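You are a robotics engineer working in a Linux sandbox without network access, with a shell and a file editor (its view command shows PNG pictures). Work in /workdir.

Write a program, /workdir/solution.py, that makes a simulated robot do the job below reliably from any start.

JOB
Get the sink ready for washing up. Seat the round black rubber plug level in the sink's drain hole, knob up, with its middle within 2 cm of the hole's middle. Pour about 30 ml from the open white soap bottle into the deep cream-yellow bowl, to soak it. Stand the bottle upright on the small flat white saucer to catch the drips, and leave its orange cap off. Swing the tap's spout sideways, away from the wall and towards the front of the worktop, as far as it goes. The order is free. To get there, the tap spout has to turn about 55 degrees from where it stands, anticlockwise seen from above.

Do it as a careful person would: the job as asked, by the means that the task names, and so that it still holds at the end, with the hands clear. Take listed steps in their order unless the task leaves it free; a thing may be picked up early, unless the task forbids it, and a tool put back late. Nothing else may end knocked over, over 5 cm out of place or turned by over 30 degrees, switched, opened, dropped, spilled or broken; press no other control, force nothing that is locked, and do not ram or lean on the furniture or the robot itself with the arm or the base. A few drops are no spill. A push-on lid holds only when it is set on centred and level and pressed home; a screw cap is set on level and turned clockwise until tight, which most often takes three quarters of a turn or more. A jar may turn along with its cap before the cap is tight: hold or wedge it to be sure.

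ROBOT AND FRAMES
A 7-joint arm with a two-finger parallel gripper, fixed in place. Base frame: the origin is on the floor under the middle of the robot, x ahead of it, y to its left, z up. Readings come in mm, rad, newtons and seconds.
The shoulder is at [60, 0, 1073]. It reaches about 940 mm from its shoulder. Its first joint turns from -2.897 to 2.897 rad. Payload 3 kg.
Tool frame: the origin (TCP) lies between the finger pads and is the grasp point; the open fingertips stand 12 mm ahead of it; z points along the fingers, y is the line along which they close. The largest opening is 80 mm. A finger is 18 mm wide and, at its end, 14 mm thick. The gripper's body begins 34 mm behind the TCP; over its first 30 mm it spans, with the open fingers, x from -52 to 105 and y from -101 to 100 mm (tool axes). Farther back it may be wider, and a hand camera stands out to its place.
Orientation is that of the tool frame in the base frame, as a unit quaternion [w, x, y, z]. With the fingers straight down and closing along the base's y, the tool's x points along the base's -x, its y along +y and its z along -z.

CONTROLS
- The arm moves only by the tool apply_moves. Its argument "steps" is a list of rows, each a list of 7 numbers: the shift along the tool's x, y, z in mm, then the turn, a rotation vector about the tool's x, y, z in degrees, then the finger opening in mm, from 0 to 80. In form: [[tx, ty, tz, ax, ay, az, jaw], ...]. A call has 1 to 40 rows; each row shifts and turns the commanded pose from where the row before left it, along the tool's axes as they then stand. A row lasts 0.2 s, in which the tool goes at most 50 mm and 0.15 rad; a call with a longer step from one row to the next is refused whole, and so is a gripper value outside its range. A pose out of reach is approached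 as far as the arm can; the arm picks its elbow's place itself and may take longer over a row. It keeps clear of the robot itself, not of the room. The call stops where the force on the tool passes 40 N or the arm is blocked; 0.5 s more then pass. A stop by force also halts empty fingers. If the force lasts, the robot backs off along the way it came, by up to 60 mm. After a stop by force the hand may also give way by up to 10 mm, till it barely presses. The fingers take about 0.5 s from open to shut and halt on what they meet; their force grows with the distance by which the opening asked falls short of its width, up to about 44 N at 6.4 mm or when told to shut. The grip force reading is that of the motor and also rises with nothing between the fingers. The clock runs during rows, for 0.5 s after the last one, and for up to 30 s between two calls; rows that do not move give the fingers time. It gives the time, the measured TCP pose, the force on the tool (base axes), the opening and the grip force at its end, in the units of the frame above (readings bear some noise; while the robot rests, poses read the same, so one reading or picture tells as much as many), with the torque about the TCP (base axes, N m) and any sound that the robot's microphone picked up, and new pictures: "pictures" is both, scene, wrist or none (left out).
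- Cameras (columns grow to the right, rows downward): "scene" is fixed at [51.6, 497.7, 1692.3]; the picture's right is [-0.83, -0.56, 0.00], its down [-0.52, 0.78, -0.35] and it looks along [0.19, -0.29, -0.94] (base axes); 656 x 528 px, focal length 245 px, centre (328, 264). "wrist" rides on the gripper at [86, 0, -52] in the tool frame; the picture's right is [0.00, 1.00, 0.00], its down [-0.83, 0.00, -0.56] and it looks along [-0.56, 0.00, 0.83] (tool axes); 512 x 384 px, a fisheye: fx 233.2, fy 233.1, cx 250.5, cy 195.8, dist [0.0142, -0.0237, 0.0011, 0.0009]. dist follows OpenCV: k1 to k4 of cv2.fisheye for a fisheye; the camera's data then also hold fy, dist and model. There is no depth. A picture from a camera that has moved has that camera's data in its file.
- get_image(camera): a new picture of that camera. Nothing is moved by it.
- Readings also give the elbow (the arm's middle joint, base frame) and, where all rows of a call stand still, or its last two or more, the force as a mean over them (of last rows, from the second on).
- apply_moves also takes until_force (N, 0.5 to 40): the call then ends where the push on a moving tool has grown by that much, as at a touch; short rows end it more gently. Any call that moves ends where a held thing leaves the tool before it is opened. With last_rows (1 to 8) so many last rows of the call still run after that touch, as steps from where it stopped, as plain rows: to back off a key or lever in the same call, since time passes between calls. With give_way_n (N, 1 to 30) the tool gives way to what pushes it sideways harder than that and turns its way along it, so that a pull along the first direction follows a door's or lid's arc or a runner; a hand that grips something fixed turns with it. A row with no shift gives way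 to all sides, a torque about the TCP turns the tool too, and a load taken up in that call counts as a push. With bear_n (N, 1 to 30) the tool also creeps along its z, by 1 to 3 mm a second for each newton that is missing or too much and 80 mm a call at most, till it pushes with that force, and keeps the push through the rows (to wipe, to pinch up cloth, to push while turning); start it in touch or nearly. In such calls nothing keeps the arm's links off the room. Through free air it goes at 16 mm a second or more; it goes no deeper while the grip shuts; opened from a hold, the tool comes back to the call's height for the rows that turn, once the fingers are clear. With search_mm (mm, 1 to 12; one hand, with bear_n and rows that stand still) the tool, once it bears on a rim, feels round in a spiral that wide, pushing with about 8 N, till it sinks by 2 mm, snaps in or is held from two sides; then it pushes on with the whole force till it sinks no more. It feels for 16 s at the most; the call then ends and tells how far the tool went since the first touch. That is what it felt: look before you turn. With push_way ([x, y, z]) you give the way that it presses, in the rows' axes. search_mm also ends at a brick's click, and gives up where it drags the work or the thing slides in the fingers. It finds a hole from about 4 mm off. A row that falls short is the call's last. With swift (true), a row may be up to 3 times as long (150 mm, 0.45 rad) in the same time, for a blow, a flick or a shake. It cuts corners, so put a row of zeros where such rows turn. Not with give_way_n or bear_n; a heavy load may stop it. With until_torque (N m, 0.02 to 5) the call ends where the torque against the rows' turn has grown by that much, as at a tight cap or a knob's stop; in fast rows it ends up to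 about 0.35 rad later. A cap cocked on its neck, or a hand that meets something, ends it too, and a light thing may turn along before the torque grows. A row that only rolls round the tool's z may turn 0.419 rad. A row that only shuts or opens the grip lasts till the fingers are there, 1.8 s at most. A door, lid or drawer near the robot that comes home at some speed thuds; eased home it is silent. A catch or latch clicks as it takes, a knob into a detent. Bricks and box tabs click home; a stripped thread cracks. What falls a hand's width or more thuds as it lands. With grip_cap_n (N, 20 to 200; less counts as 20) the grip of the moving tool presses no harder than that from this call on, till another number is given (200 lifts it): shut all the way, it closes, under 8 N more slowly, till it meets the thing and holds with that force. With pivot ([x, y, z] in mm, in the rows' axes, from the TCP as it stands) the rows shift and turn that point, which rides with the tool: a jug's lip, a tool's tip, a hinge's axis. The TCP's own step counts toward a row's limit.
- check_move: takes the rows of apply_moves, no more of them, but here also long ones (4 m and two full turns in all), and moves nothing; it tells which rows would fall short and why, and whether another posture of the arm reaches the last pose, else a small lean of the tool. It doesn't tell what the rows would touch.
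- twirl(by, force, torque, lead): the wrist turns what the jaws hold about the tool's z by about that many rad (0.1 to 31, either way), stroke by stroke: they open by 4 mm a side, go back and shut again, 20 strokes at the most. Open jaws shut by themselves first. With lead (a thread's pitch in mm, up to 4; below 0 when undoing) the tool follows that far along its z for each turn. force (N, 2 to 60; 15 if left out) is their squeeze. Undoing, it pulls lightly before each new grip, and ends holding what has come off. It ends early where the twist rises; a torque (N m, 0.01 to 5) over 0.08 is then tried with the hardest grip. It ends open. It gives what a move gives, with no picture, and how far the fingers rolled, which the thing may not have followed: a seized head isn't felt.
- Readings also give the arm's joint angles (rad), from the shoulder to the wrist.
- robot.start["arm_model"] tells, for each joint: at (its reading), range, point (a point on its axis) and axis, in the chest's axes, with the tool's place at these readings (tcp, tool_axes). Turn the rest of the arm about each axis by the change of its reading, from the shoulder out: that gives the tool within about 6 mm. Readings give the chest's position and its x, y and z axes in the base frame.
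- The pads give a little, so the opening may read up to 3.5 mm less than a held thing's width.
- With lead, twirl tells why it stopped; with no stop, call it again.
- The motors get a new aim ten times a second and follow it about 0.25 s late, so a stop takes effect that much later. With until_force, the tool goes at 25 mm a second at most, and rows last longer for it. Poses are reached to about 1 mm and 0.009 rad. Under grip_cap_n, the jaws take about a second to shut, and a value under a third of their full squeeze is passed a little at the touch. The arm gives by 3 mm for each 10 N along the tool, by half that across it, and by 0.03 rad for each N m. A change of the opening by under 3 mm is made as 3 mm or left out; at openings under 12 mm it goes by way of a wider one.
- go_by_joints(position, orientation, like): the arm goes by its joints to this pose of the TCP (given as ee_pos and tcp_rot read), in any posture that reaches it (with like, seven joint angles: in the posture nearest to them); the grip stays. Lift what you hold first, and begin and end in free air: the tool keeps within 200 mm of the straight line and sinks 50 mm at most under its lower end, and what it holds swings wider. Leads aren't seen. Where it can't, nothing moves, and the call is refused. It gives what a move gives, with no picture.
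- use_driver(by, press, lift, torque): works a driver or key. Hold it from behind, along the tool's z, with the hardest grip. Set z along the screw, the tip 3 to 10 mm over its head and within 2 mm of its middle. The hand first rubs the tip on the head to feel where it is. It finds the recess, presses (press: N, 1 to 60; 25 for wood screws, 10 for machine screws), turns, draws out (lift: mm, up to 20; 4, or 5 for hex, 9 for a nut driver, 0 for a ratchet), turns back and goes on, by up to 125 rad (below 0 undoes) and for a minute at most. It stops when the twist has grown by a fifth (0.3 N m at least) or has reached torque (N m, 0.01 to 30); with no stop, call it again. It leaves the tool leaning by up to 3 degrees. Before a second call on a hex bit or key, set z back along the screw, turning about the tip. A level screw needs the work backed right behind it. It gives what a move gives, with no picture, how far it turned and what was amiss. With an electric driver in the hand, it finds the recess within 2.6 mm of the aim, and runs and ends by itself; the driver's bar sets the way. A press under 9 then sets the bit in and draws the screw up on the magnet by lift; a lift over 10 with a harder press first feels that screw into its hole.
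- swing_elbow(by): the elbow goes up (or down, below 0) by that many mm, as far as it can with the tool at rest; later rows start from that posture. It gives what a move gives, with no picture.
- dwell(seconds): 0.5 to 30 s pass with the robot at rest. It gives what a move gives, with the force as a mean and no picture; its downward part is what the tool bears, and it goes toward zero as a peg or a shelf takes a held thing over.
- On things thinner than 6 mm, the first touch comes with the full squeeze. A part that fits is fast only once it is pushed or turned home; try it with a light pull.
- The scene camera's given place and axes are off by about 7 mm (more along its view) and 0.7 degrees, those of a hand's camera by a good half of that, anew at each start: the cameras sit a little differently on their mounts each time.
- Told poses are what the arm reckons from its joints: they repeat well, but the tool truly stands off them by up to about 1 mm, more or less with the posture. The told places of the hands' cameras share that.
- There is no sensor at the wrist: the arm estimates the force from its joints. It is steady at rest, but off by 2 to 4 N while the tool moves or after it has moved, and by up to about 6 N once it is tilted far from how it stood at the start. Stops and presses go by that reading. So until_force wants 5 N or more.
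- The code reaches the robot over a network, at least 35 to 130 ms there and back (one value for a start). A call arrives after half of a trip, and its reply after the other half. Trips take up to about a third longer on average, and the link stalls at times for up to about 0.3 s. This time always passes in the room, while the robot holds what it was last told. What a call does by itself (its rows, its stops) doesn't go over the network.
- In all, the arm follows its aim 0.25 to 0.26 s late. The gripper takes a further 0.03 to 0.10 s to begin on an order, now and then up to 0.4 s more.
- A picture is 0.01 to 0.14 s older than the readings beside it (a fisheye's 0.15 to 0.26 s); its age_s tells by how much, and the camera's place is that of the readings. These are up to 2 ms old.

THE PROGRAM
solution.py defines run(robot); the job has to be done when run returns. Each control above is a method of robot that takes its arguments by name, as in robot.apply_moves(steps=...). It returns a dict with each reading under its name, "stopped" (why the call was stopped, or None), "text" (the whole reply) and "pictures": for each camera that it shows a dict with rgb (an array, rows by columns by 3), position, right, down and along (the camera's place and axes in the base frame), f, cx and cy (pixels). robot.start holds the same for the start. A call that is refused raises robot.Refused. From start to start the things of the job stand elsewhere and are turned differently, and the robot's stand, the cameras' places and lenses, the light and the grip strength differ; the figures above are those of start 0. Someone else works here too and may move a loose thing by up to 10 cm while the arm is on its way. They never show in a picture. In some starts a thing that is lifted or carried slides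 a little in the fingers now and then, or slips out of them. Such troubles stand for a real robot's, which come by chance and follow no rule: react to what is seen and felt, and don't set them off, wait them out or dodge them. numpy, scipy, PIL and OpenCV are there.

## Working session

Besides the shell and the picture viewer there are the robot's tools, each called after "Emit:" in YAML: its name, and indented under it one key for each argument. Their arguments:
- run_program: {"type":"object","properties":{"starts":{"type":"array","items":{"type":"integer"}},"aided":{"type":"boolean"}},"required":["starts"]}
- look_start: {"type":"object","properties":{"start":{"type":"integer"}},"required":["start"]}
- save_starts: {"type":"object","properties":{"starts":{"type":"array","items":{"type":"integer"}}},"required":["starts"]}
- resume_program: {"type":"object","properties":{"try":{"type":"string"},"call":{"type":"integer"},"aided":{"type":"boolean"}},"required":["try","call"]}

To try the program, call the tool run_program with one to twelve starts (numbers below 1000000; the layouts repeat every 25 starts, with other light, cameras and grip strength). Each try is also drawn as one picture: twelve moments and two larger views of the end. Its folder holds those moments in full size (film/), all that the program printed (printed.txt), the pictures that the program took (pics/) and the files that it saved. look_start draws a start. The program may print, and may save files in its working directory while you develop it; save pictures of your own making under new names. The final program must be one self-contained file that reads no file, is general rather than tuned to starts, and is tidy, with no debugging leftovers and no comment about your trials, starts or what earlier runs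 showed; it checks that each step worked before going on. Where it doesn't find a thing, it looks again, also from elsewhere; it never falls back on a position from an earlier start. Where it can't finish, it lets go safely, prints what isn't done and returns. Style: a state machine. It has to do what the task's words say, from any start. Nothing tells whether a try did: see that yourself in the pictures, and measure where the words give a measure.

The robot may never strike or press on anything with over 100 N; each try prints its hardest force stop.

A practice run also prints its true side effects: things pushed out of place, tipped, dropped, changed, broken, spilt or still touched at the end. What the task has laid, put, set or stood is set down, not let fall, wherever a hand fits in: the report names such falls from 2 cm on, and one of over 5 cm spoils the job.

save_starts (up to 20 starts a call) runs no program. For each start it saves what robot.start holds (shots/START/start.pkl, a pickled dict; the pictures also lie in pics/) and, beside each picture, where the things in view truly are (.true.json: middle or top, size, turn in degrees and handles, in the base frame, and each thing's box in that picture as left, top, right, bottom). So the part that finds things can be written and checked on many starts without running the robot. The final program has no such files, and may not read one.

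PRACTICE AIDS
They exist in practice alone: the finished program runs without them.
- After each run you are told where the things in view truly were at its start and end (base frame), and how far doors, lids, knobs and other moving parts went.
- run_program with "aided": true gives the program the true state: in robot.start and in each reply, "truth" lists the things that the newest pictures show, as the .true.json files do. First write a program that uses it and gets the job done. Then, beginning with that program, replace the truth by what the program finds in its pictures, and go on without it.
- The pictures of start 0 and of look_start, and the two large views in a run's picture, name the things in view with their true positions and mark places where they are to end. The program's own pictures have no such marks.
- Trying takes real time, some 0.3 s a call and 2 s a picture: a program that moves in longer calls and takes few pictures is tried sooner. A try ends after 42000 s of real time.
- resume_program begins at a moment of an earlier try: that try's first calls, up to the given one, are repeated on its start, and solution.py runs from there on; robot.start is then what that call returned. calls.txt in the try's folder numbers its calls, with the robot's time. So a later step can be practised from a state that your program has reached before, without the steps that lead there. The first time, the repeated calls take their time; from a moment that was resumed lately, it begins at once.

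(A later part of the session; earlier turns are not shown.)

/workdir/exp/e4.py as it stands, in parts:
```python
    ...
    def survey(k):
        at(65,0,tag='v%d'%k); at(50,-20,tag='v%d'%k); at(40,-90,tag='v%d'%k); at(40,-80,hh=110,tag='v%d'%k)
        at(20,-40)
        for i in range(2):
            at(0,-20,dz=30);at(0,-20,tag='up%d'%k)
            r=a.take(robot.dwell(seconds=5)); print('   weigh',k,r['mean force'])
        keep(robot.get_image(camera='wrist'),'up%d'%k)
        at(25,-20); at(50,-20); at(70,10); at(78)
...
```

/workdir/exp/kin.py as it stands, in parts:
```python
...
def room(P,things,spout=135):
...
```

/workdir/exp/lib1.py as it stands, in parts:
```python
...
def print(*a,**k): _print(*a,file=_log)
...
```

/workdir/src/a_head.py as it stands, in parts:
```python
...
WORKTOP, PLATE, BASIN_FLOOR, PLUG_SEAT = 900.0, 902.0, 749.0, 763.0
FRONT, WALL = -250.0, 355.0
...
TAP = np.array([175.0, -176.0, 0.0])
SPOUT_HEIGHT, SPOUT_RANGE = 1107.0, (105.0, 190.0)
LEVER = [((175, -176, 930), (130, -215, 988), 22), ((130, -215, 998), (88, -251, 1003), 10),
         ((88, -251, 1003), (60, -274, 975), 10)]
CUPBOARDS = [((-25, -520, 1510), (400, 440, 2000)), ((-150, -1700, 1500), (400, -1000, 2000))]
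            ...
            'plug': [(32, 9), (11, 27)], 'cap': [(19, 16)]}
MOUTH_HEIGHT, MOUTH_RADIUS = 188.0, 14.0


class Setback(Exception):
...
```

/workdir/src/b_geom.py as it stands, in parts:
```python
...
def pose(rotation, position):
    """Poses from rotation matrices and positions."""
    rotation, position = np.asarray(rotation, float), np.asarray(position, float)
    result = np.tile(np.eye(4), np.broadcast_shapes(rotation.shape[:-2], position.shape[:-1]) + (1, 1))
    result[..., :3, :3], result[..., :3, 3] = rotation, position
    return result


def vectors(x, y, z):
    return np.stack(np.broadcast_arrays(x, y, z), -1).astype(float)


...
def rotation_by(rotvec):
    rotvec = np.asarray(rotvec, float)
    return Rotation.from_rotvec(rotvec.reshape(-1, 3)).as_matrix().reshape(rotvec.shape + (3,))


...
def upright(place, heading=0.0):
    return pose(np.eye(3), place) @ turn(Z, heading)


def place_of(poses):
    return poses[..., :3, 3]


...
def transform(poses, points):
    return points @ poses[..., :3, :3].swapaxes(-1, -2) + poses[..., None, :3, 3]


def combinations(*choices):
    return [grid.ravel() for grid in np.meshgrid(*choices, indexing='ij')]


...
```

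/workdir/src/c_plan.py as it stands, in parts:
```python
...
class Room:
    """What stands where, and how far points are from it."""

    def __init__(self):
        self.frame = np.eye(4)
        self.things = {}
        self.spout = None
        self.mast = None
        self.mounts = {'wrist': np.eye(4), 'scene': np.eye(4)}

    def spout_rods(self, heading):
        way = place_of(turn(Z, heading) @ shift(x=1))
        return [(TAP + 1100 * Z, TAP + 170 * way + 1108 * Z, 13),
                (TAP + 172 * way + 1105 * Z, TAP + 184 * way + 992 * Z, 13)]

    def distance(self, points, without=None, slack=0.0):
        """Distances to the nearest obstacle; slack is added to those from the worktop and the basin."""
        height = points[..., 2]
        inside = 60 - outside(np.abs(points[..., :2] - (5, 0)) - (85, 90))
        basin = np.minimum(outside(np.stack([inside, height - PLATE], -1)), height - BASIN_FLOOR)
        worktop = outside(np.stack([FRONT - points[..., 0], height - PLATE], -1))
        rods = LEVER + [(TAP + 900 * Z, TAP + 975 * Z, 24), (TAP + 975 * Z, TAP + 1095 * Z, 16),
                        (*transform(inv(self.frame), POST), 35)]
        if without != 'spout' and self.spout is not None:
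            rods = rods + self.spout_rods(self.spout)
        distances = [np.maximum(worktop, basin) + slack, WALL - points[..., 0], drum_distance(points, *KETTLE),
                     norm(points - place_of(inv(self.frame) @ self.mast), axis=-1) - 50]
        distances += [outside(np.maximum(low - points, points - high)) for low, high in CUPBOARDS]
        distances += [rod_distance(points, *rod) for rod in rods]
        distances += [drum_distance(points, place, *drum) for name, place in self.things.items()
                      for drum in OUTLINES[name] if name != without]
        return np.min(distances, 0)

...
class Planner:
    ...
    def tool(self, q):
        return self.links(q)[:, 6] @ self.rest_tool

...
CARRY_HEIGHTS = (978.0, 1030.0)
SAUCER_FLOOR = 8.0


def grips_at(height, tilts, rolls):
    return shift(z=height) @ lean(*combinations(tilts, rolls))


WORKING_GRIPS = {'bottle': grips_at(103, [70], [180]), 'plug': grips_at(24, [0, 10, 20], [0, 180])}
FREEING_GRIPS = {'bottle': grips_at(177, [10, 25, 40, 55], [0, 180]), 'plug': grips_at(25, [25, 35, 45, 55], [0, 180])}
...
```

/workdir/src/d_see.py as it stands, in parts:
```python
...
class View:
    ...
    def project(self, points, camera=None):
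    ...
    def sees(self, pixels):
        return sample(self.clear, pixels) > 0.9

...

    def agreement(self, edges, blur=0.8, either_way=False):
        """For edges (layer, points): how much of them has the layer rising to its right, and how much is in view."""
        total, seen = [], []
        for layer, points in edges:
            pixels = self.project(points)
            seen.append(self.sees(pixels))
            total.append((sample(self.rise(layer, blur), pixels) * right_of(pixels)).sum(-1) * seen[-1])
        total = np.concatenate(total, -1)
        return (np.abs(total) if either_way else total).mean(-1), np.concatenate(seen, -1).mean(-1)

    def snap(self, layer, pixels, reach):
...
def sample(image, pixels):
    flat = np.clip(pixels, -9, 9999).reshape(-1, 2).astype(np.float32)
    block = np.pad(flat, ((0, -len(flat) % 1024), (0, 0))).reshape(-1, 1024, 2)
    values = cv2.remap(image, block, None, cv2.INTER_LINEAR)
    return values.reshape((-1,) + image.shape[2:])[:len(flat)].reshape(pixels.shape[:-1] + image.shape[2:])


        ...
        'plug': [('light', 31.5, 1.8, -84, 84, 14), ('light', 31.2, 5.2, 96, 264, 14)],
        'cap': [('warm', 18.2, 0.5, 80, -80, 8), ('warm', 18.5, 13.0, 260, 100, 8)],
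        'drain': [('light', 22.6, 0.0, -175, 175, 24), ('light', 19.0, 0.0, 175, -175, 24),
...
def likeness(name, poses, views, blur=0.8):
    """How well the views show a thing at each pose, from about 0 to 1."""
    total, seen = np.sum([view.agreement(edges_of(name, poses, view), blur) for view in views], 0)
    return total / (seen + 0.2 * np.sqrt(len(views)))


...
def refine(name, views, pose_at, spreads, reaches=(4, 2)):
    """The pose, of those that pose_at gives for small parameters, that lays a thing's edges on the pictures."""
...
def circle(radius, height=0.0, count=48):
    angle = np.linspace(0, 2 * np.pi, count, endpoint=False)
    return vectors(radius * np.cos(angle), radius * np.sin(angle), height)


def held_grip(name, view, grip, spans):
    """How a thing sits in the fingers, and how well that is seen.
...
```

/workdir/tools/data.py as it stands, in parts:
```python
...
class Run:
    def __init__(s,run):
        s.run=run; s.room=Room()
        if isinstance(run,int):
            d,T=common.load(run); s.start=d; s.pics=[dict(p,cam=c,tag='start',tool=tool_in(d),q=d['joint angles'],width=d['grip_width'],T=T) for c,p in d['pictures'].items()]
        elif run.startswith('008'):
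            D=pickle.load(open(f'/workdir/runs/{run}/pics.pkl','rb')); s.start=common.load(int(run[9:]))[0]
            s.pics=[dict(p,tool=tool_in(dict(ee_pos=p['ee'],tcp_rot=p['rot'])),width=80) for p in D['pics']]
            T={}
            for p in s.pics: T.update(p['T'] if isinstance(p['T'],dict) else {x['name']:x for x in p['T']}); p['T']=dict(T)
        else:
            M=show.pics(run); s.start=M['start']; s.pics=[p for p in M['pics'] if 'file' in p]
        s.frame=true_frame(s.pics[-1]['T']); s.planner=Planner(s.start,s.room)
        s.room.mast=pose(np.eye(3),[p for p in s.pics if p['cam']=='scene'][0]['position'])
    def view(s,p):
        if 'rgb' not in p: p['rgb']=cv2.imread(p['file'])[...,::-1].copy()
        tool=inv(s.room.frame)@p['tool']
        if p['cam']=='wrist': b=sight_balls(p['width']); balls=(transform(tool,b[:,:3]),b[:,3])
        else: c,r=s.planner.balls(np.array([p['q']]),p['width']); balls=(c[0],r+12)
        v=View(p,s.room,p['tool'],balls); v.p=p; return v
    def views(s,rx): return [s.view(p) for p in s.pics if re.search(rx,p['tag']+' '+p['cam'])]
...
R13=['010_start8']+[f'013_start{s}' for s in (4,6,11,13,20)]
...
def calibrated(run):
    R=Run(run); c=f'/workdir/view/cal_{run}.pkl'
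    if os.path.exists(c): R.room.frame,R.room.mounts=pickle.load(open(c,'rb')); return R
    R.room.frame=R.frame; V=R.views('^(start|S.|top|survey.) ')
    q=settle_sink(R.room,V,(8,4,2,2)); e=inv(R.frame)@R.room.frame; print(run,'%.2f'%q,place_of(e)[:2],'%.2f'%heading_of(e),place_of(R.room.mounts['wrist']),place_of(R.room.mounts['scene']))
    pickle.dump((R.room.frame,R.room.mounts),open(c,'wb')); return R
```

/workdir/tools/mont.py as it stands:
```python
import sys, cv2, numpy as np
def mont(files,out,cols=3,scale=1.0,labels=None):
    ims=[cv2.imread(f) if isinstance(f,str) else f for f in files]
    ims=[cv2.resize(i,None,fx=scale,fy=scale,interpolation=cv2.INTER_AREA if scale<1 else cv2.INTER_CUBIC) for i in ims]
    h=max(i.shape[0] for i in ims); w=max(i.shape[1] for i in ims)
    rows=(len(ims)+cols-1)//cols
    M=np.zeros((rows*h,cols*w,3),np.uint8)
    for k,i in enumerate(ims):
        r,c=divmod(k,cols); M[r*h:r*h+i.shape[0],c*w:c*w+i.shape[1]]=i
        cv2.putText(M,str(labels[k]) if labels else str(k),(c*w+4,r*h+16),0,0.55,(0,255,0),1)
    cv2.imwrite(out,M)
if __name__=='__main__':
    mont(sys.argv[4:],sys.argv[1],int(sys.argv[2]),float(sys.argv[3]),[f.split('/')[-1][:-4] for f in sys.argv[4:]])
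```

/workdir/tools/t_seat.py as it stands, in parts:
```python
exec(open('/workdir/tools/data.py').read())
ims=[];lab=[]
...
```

View /workdir/view/a.png

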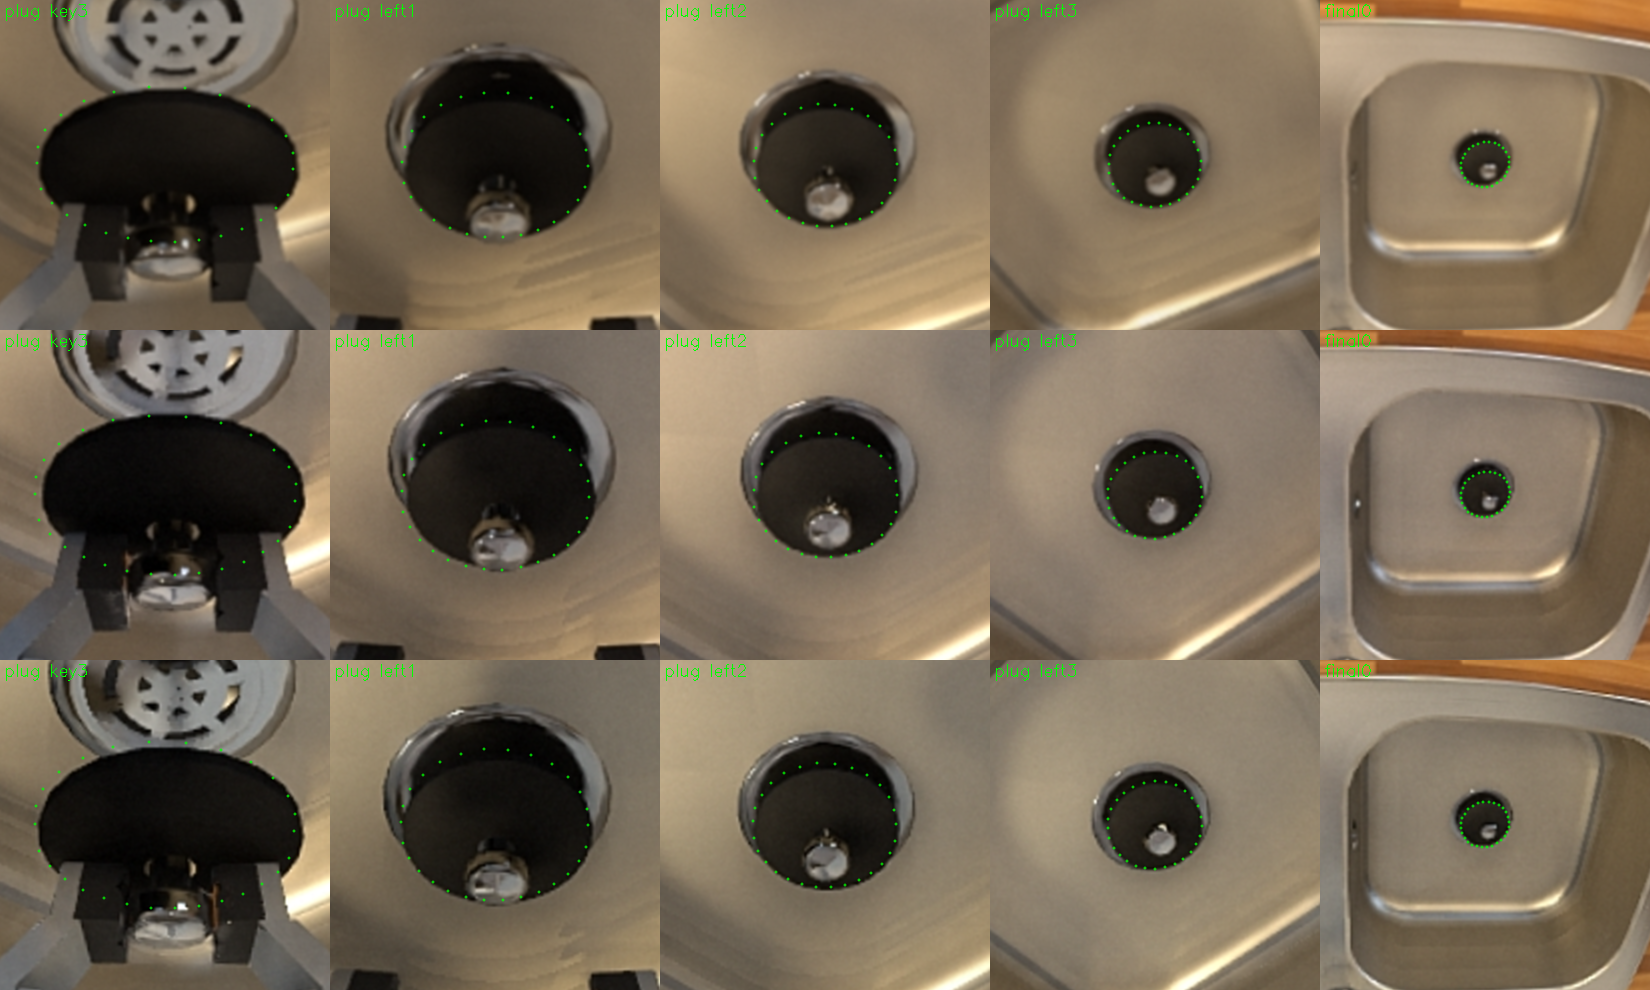

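```bash
cd /workdir; python -c "
import cv2
a=cv2.imread('start0/pics/000_scene.png'); b=cv2.imread('start0/pics/000_wrist.png'); print(a.shape,b.shape)
cv2.imwrite('view/a.png',cv2.resize(a,None,fx=2,fy=2,interpolation=cv2.INTER_CUBIC) if a.shape[1]<900 else a)"; cat exp/e8.py | head -30; for s in 1 10 14 3 5 9; do tail -3 runs/012_start$s/printed.txt | cut -c1-250; done
```

```text
(528, 656, 3) (384, 512, 3)
def run(robot):
    a=A(robot); N='sink plug'
    y=a.T[N]['yaw']; d={-60:0,-13:60}.get(int(y),None)
    p=a.pos(N); d={-122:0,-79:60,-40:120,-143:180,-95:240,-142:300}[min((-122,-79,-40,-143,-95,-142),key=lambda v:abs(v-p[0]))]
    R=tool(-45,10)
    def look():
        a.take(robot.apply_moves(steps=[[0,0,0,0,0,0,a.jaw]],pictures='wrist')); return a.pos(N)
    a.move([-150,-250,1200],tool(-20,0),jaw=44); a.move([p[0]-20,p[1],1030],R)
    for k in range(3):
        p=look(); a.move([p[0],p[1],[965,945,926][k]],R)
    a.grip(0); a.move([p[0],p[1],1000],R,step=20); a.move([-65,-200,1000],R); a.move([-65,-10,960],R); a.move([-10,0,840],R)
    u=np.array([np.cos(np.radians(d)),np.sin(np.radians(d)),0])
    out=[]
    for off in (0,3,5,7,9,11,13,16):
        a.move(u*off+[0,0,797],R,step=10); q=look(); a.move(a.pose()[0]+[*(u*off-q)[:2],0],R)
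        a.move(a.pose()[0]-[0,0,26],R,step=2,until_force=6); q=look(); t0=a.T[N]['tilt']; g=a.pose()[0]
        a.grip(44); robot.dwell(seconds=1.5); e=look()
        out.append('%d:(%.0f,%.0f)t%d>(%.0f,%.0f,%.0f)t%d'%(off,q[0],q[1],t0,*e,a.T[N]['tilt']))
        if a.T[N]['tilt']>6: break
        a.move([e[0],e[1],g[2]],R); a.grip(0); a.move(a.pose()[0]+[0,0,12],R,step=6)
    _print(d,*out)
0 0:(0,0)t0>(0,0,777)t0 3:(3,0)t1>(3,0,776)t1 5:(4,0)t1>(4,0,776)t1 7:(7,0)t1>(11,-1,774)t21
240 0:(0,0)t1>(1,1,776)t0 3:(-1,-4)t1>(-1,-4,776)t1 5:(-3,-4)t1>(-3,-4,777)t1 7:(-4,-6)t1>(-4,-8,776)t8
300 0:(0,0)t1>(0,0,777)t0 3:(1,-2)t0>(1,-4,776)t0 5:(3,-4)t1>(3,-4,776)t1 7:(4,-6)t1>(7,-10,774)t24
60 0:(1,0)t0>(1,0,777)t0 3:(0,2)t0>(1,2,777)t0 5:(4,5)t1>(4,7,776)t11
120 0:(-10,-294)t0>(-10,-294,915)t0 3:(-10,-294)t0>(-10,-294,915)t0 5:(-10,-294)t0>(-10,-294,915)t0 7:(-10,-294)t0>(-10,-294,915)t0 9:(-10,-294)t0>(-10,-294,915)t0 11:(-10,-294)t0>(-10,-294,915)t0 13:(-10,-294)t0>(-10,-294,915)t0 16:(-10,-294)t0>(-10
180 0:(1,0)t1>(1,0,776)t1 3:(-3,0)t1>(-3,0,776)t0 5:(-5,0)t0>(-5,0,776)t0 7:(-6,-1)t0>(-10,0,775)t16
```

View /workdir/view/a.png

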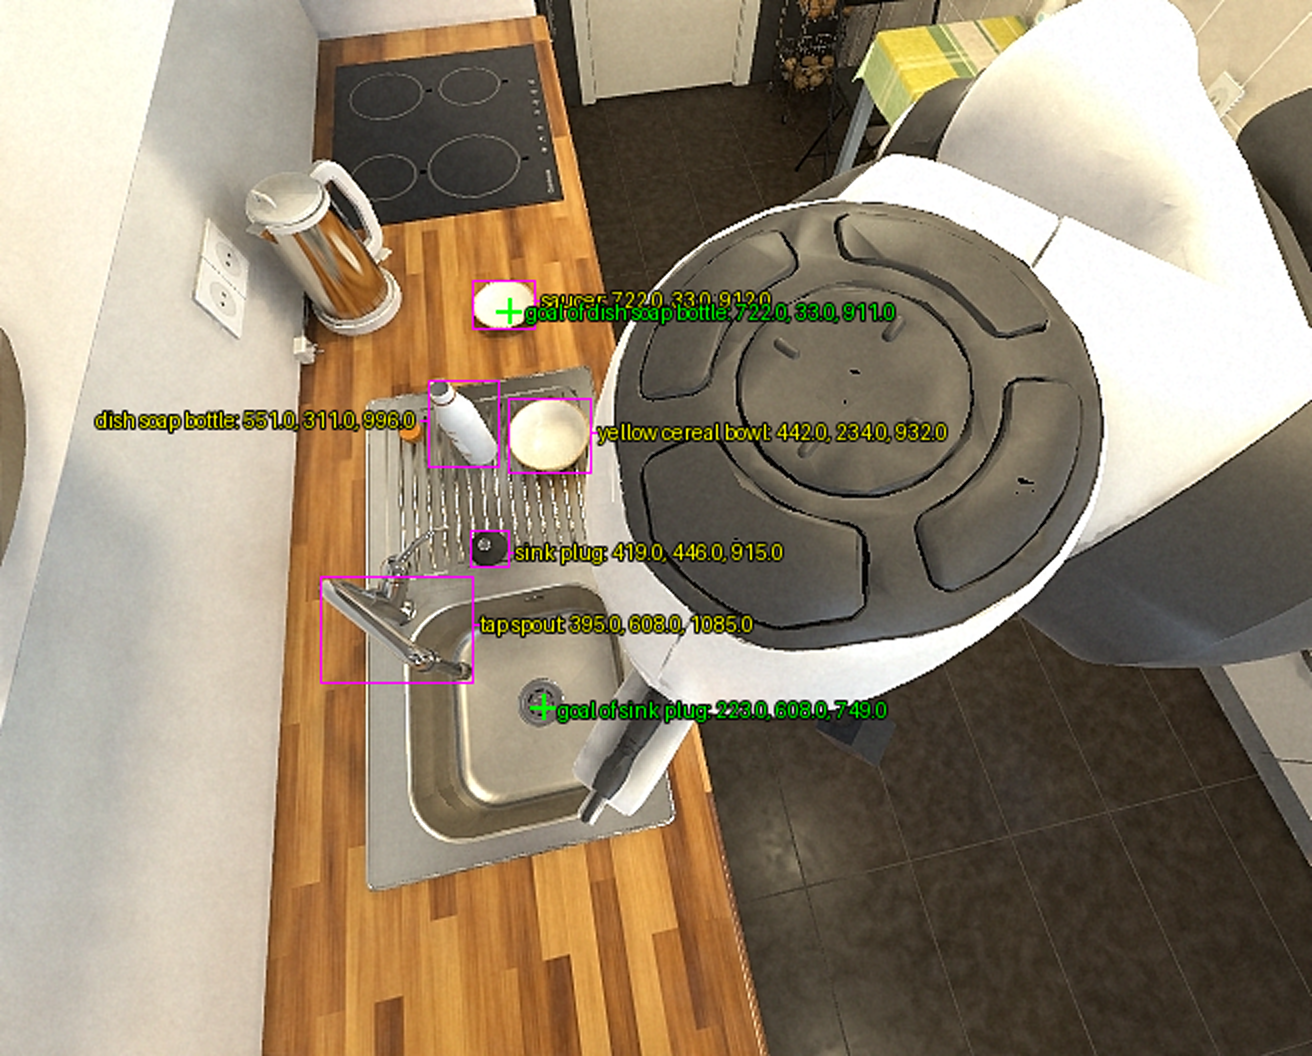

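```bash
cd /workdir; python - <<'E'
s=open('src/a_head.py').read()
s=s.replace("""SPOUT_HEIGHT, SPOUT_RANGE = 1107.0, (105.0, 190.0)
""","""SPOUT = [((0, 0, 1104.5), (167, 0, 1114), 10.9), ((168, 0, 1098), (191, 0, 992), 7.8)]  # At heading 0 from the tap.
SPOUT_BACK, SPOUT_FRONT = 105.0, 190.0
""")
s=s.replace("""MOUTH_HEIGHT, MOUTH_RADIUS = 188.0, 14.0
""","""MOUTH_HEIGHT, MOUTH_RADIUS = 188.0, 14.0
SAUCER_FLOOR = 8.0
""")
open('src/a_head.py','w').write(s)

s=open('src/c_plan.py').read()
s=s.replace("SAUCER_FLOOR = 8.0\n","")
a=s.index("    def spout_rods"); b=s.index("    def distance")
s=s[:a]+s[b:]
s=s.replace('''    """What stands where, and how far points are from it."""

    def __init__(self):
        self.frame = np.eye(4)
        self.things = {}
        self.spout = None
        self.mast = None
''','''    """What stands where, and how far points are from it. The spout and the bottle may be anywhere until seen."""

    def __init__(self, mast):
        self.frame = np.eye(4)
        self.things = {}
        self.spout = None
        self.mast = pose(np.eye(3), mast)
''')
s=s.replace('''        if without != 'spout' and self.spout is not None:
            rods = rods + self.spout_rods(self.spout)
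''','''        if without != 'spout':
            headings = np.linspace(SPOUT_BACK, SPOUT_FRONT, 5) if self.spout is None else [self.spout]
            rods += [(*transform(upright(TAP, heading), np.array([a, b])), radius + 4)
                     for heading in headings for a, b, radius in SPOUT]
        boxes = CUPBOARDS + ([] if 'bottle' in self.things else [((FRONT, -1000, 0), (WALL, -180, 1100))])
''')
s=s.replace("for low, high in CUPBOARDS]","for low, high in boxes]")
s=s.replace("grips_at(103, [70], [180])","grips_at(110, [70], [180])")
open('src/c_plan.py','w').write(s)

s=open('src/d_see.py').read()
s=s.replace("""        'cap': [('warm'""","""        'seated plug': [('light', 31.2, 5.2, 80, 280, 20), ('light', 9.6, 26.5, 175, -175, 14)],
        'cap': [('warm'""")
s=s.replace("def agreement(self, edges, blur=0.8, either_way=False):","def agreement(self, edges, blur=0.8):")
s=s.replace("""        total = np.concatenate(total, -1)
        return (np.abs(total) if either_way else total).mean(-1), np.concatenate(seen, -1).mean(-1)
""","""        return np.concatenate(total, -1).mean(-1), np.concatenate(seen, -1).mean(-1)
""")
s+='''

def plug_in_drain(views):
    """The pose of the plug at the drain, where it may have tipped, and how well that is seen."""
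    def pose_at(values):
        x, y, *tip = values
        return pose(rotation_by(np.radians(vectors(*tip, 0))), vectors(x, y, PLUG_SEAT))

    grid = np.array(combinations(*[np.arange(-18, 18.1, 2)] * 2, *[np.arange(-24, 24.1, 8)] * 2))
    best = grid[:, likeness('seated plug', pose_at(grid), views, 1.5).argmax()]
    seen = refine('seated plug', views, lambda values: pose_at(best + values), [2, 2, 5, 5])
    return seen, likeness('seated plug', seen, views)


def spout_heading(views):
    """The heading at which the views show the spout best, as a dark rod, and how well they do."""
    headings = np.arange(SPOUT_BACK - 10, SPOUT_FRONT + 10, 0.5)

    def edges(view):
        for a, b, radius in SPOUT:
            axis = transform(upright(TAP, headings), np.linspace(a, b, 17)[4:-1])
            aside = np.cross(np.gradient(axis, axis=1), axis - place_of(view.camera))
            aside *= radius / norm(aside, axis=-1, keepdims=True)
            yield from [('light', axis - aside), ('light', (axis + aside)[:, ::-1])]

    total, seen = np.sum([view.agreement(edges(view), 1.2) for view in views], 0)
    scores = total / (seen + 0.2)
    return headings[scores.argmax()], scores.max()


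# ---------------------------------------------------------------------------------------------- watching the soap

def soap_in_neck(view, bottle, side):
    """Whether the blue soap has run into the neck of the tilted bottle."""
    angle, height = combinations(np.radians(side + np.arange(-24, 25, 6)), np.arange(166, 185, 2))
    wall = transform(bottle, vectors(MOUTH_RADIUS * np.cos(angle), MOUTH_RADIUS * np.sin(angle), height))
    return np.mean(sample(view.layers['warm'], view.project(wall)) < -0.4) > 0.15


def soap_in_bowl(view, bowl):
    """The soap in the bowl in ml, from the radius of the strongest ring that is darker and bluer inside."""
    radii = np.arange(12, 58, 0.5)
    pixels = view.project(bowl + 14 * Z + radii[:, None, None] * circle(1, count=72))
    red, warm, seen = sample(view.layers['red'], pixels), sample(view.layers['warm'], pixels), view.sees(pixels)
    radii, seen = radii[2:-2], seen[4:] & seen[:-4]
    steps = np.clip(np.minimum(red[4:] - red[:-4], 2 * (warm[4:] - warm[:-4])), 0, 1)
    steps = (steps * seen).sum(1) / (seen.sum(1) + 6)
    if steps.max() < 0.14:
        return 0.0
    shares = np.maximum(steps - 0.6 * steps.max(), 0) * (np.abs(radii - radii[steps.argmax()]) < 3)
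    return max(2.6 * (np.average(radii, weights=shares) - 28.6), 1.0)
'''
open('src/d_see.py','w').write(s)
s=open('tools/data.py').read()
s=s.replace("s.room=Room()","s.room=Room((0,0,0))")
open('tools/data.py','w').write(s)
E
cat > tools/t_misc.py <<'E'
exec(open('/workdir/tools/data.py').read())
for run in R13+[f'014_start{s}' for s in (0,3,9,10,14,18)]:
    R=calibrated(run); print(run,'spout',np.round(spout_heading(R.views('^(start|survey.) wrist')),2))
    V=R.views('^plug left. wrist')[-3:]
    if V:
        for W in (V[:1],V[:2],V[1:],R.views('^final. wrist')):
            if W: p,q=plug_in_drain(W); print('   plug',place_of(p)[:2],'tilt %.1f q %.2f'%(np.degrees(np.arccos(p[2,2])),q),end='')
        print()
    V=[v for v in R.views('^pour.* wrist') if v.p.get('tilt',0)>45 and 'late' not in v.p['tag']]; o=[]
    if V: g=held_grip('bottle',R.views('^pour 0 wrist')[0],V[0].p['grip'],[(0,0),(-3,0),(-27,3),(-8,8)])[0]
    for v in V:
        B=inv(R.room.frame)@v.tool@inv(g); side=v.p['side']
        angle, height = combinations(np.radians(side + np.arange(-24, 25, 6)), np.arange(166, 185, 2))
        w=sample(v.layers['warm'],v.project(transform(B, vectors(MOUTH_RADIUS * np.cos(angle), MOUTH_RADIUS * np.sin(angle), height))))
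        o.append('%.1f:%d/%d'%(v.p['tilt'],100*np.mean(w<-.4),100*np.percentile(w,15)))
        if np.mean(w<-.4)>.6: break
    print('   ',' '.join(o[:2]+o[2:][-9:]))
E
python tools/t_misc.py
```

```text
010_start8 spout [135.    0.6]
   plug [-1.3  1.3] tilt 6.7 q 0.72   plug [-1.1  0.9] tilt 4.9 q 0.75   plug [-0.4  0. ] tilt 1.3 q 0.85   plug [-1.4 -1. ] tilt 0.4 q 0.55
    
013_start4 spout [135.    0.5]
   plug [-1.6  3.3] tilt 6.8 q 0.73   plug [-1.   3.1] tilt 4.9 q 0.73   plug [-0.2  2.2] tilt 0.7 q 0.86   plug [-3.2  0.7] tilt 1.3 q 0.55
    48.0:0/25 51.0:0/26 89.5:4/-34 89.5:3/-33 90.0:17/-41 90.0:1/-30 90.5:4/-35 90.5:15/-39 90.5:1/-30 90.5:5/-31 90.5:11/-37
013_start6 spout [135.    0.6]
   plug [-0.5  2.3] tilt 5.7 q 0.71   plug [-0.   1.4] tilt 4.8 q 0.78   plug [0.5 0. ] tilt 0.0 q 0.84   plug [-1.3 -1.2] tilt 0.3 q 0.60
    48.0:0/2 51.0:0/4 72.0:0/7 73.5:0/8 75.0:0/9 76.5:0/9 78.0:0/9 79.5:0/10 81.0:1/-17 82.5:22/-41 84.0:94/-57
013_start11 spout [134.5   0.6]
   plug [-0.   2.2] tilt 6.2 q 0.76   plug [0.4 1.9] tilt 4.2 q 0.78   plug [0.5 1.4] tilt 1.2 q 0.83   plug [-2.3  1.3] tilt 3.0 q 0.55
    48.0:0/0 51.0:0/-2 69.0:0/-5 70.5:0/-4 72.0:0/-4 73.5:0/-4 75.0:0/-5 76.5:0/-4 78.0:12/-33 79.5:51/-63 81.0:97/-82
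013_start13 spout [135.    0.5]
   plug [-1.4  3.6] tilt 6.4 q 0.71   plug [-0.8  2.7] tilt 4.4 q 0.71   plug [-0.4  1.7] tilt 1.0 q 0.86
    48.0:0/9 51.0:0/10 82.5:52/-51 82.5:54/-49 82.5:56/-48 83.0:60/-51 83.0:60/-52 83.5:57/-55 83.5:60/-55 84.0:58/-54 84.0:62/-59
013_start20 spout [135.    0.6]
   plug [-1.   2.4] tilt 6.5 q 0.72   plug [-0.7  2.2] tilt 4.9 q 0.77   plug [-0.3  1.6] tilt 1.4 q 0.86
    48.0:0/12 51.0:0/7 86.5:53/-48 86.5:48/-48 87.0:57/-52 87.0:54/-48 87.5:53/-49 87.5:57/-49 87.5:53/-48 87.5:55/-49 87.5:46/-46
014_start0 spout [134.5   0.5]
    50.0:0/16 65.0:0/10 74.0:0/11 76.0:0/10 78.0:12/-38 80.0:68/-63
014_start3 spout [134.5   0.6]
    50.0:0/11 65.0:0/8 82.0:37/-48 82.5:45/-55 83.0:44/-53 83.5:41/-58 84.0:40/-51 84.5:37/-50 85.0:41/-55 85.5:24/-44 86.0:11/-37
014_start9 spout [135.    0.5]
    50.0:0/3 65.0:0/3 76.0:0/3 78.0:0/3 80.0:0/4 82.0:0/2 84.0:11/-35 86.0:41/-55 86.5:47/-65 87.0:43/-60 87.5:44/-61
014_start10 spout [135.5   0.5]
    50.0:0/12 65.0:0/11 78.0:0/10 78.5:0/9 79.0:0/7 79.5:1/3 80.0:1/0 80.5:4/-32 81.0:37/-51 81.5:54/-58 82.0:64/-61
014_start14 spout [135.    0.5]
    50.0:0/5 65.0:0/5 74.0:0/4 76.0:0/4 78.0:0/4 80.0:42/-54 80.5:64/-56
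014_start18 spout [134.5   0.6]
    50.0:0/11 65.0:0/7 77.0:0/9 77.5:0/9 78.0:0/9 78.5:0/9 79.0:0/10 79.5:0/10 81.5:0/9 83.5:14/-38 85.5:93/-76
```

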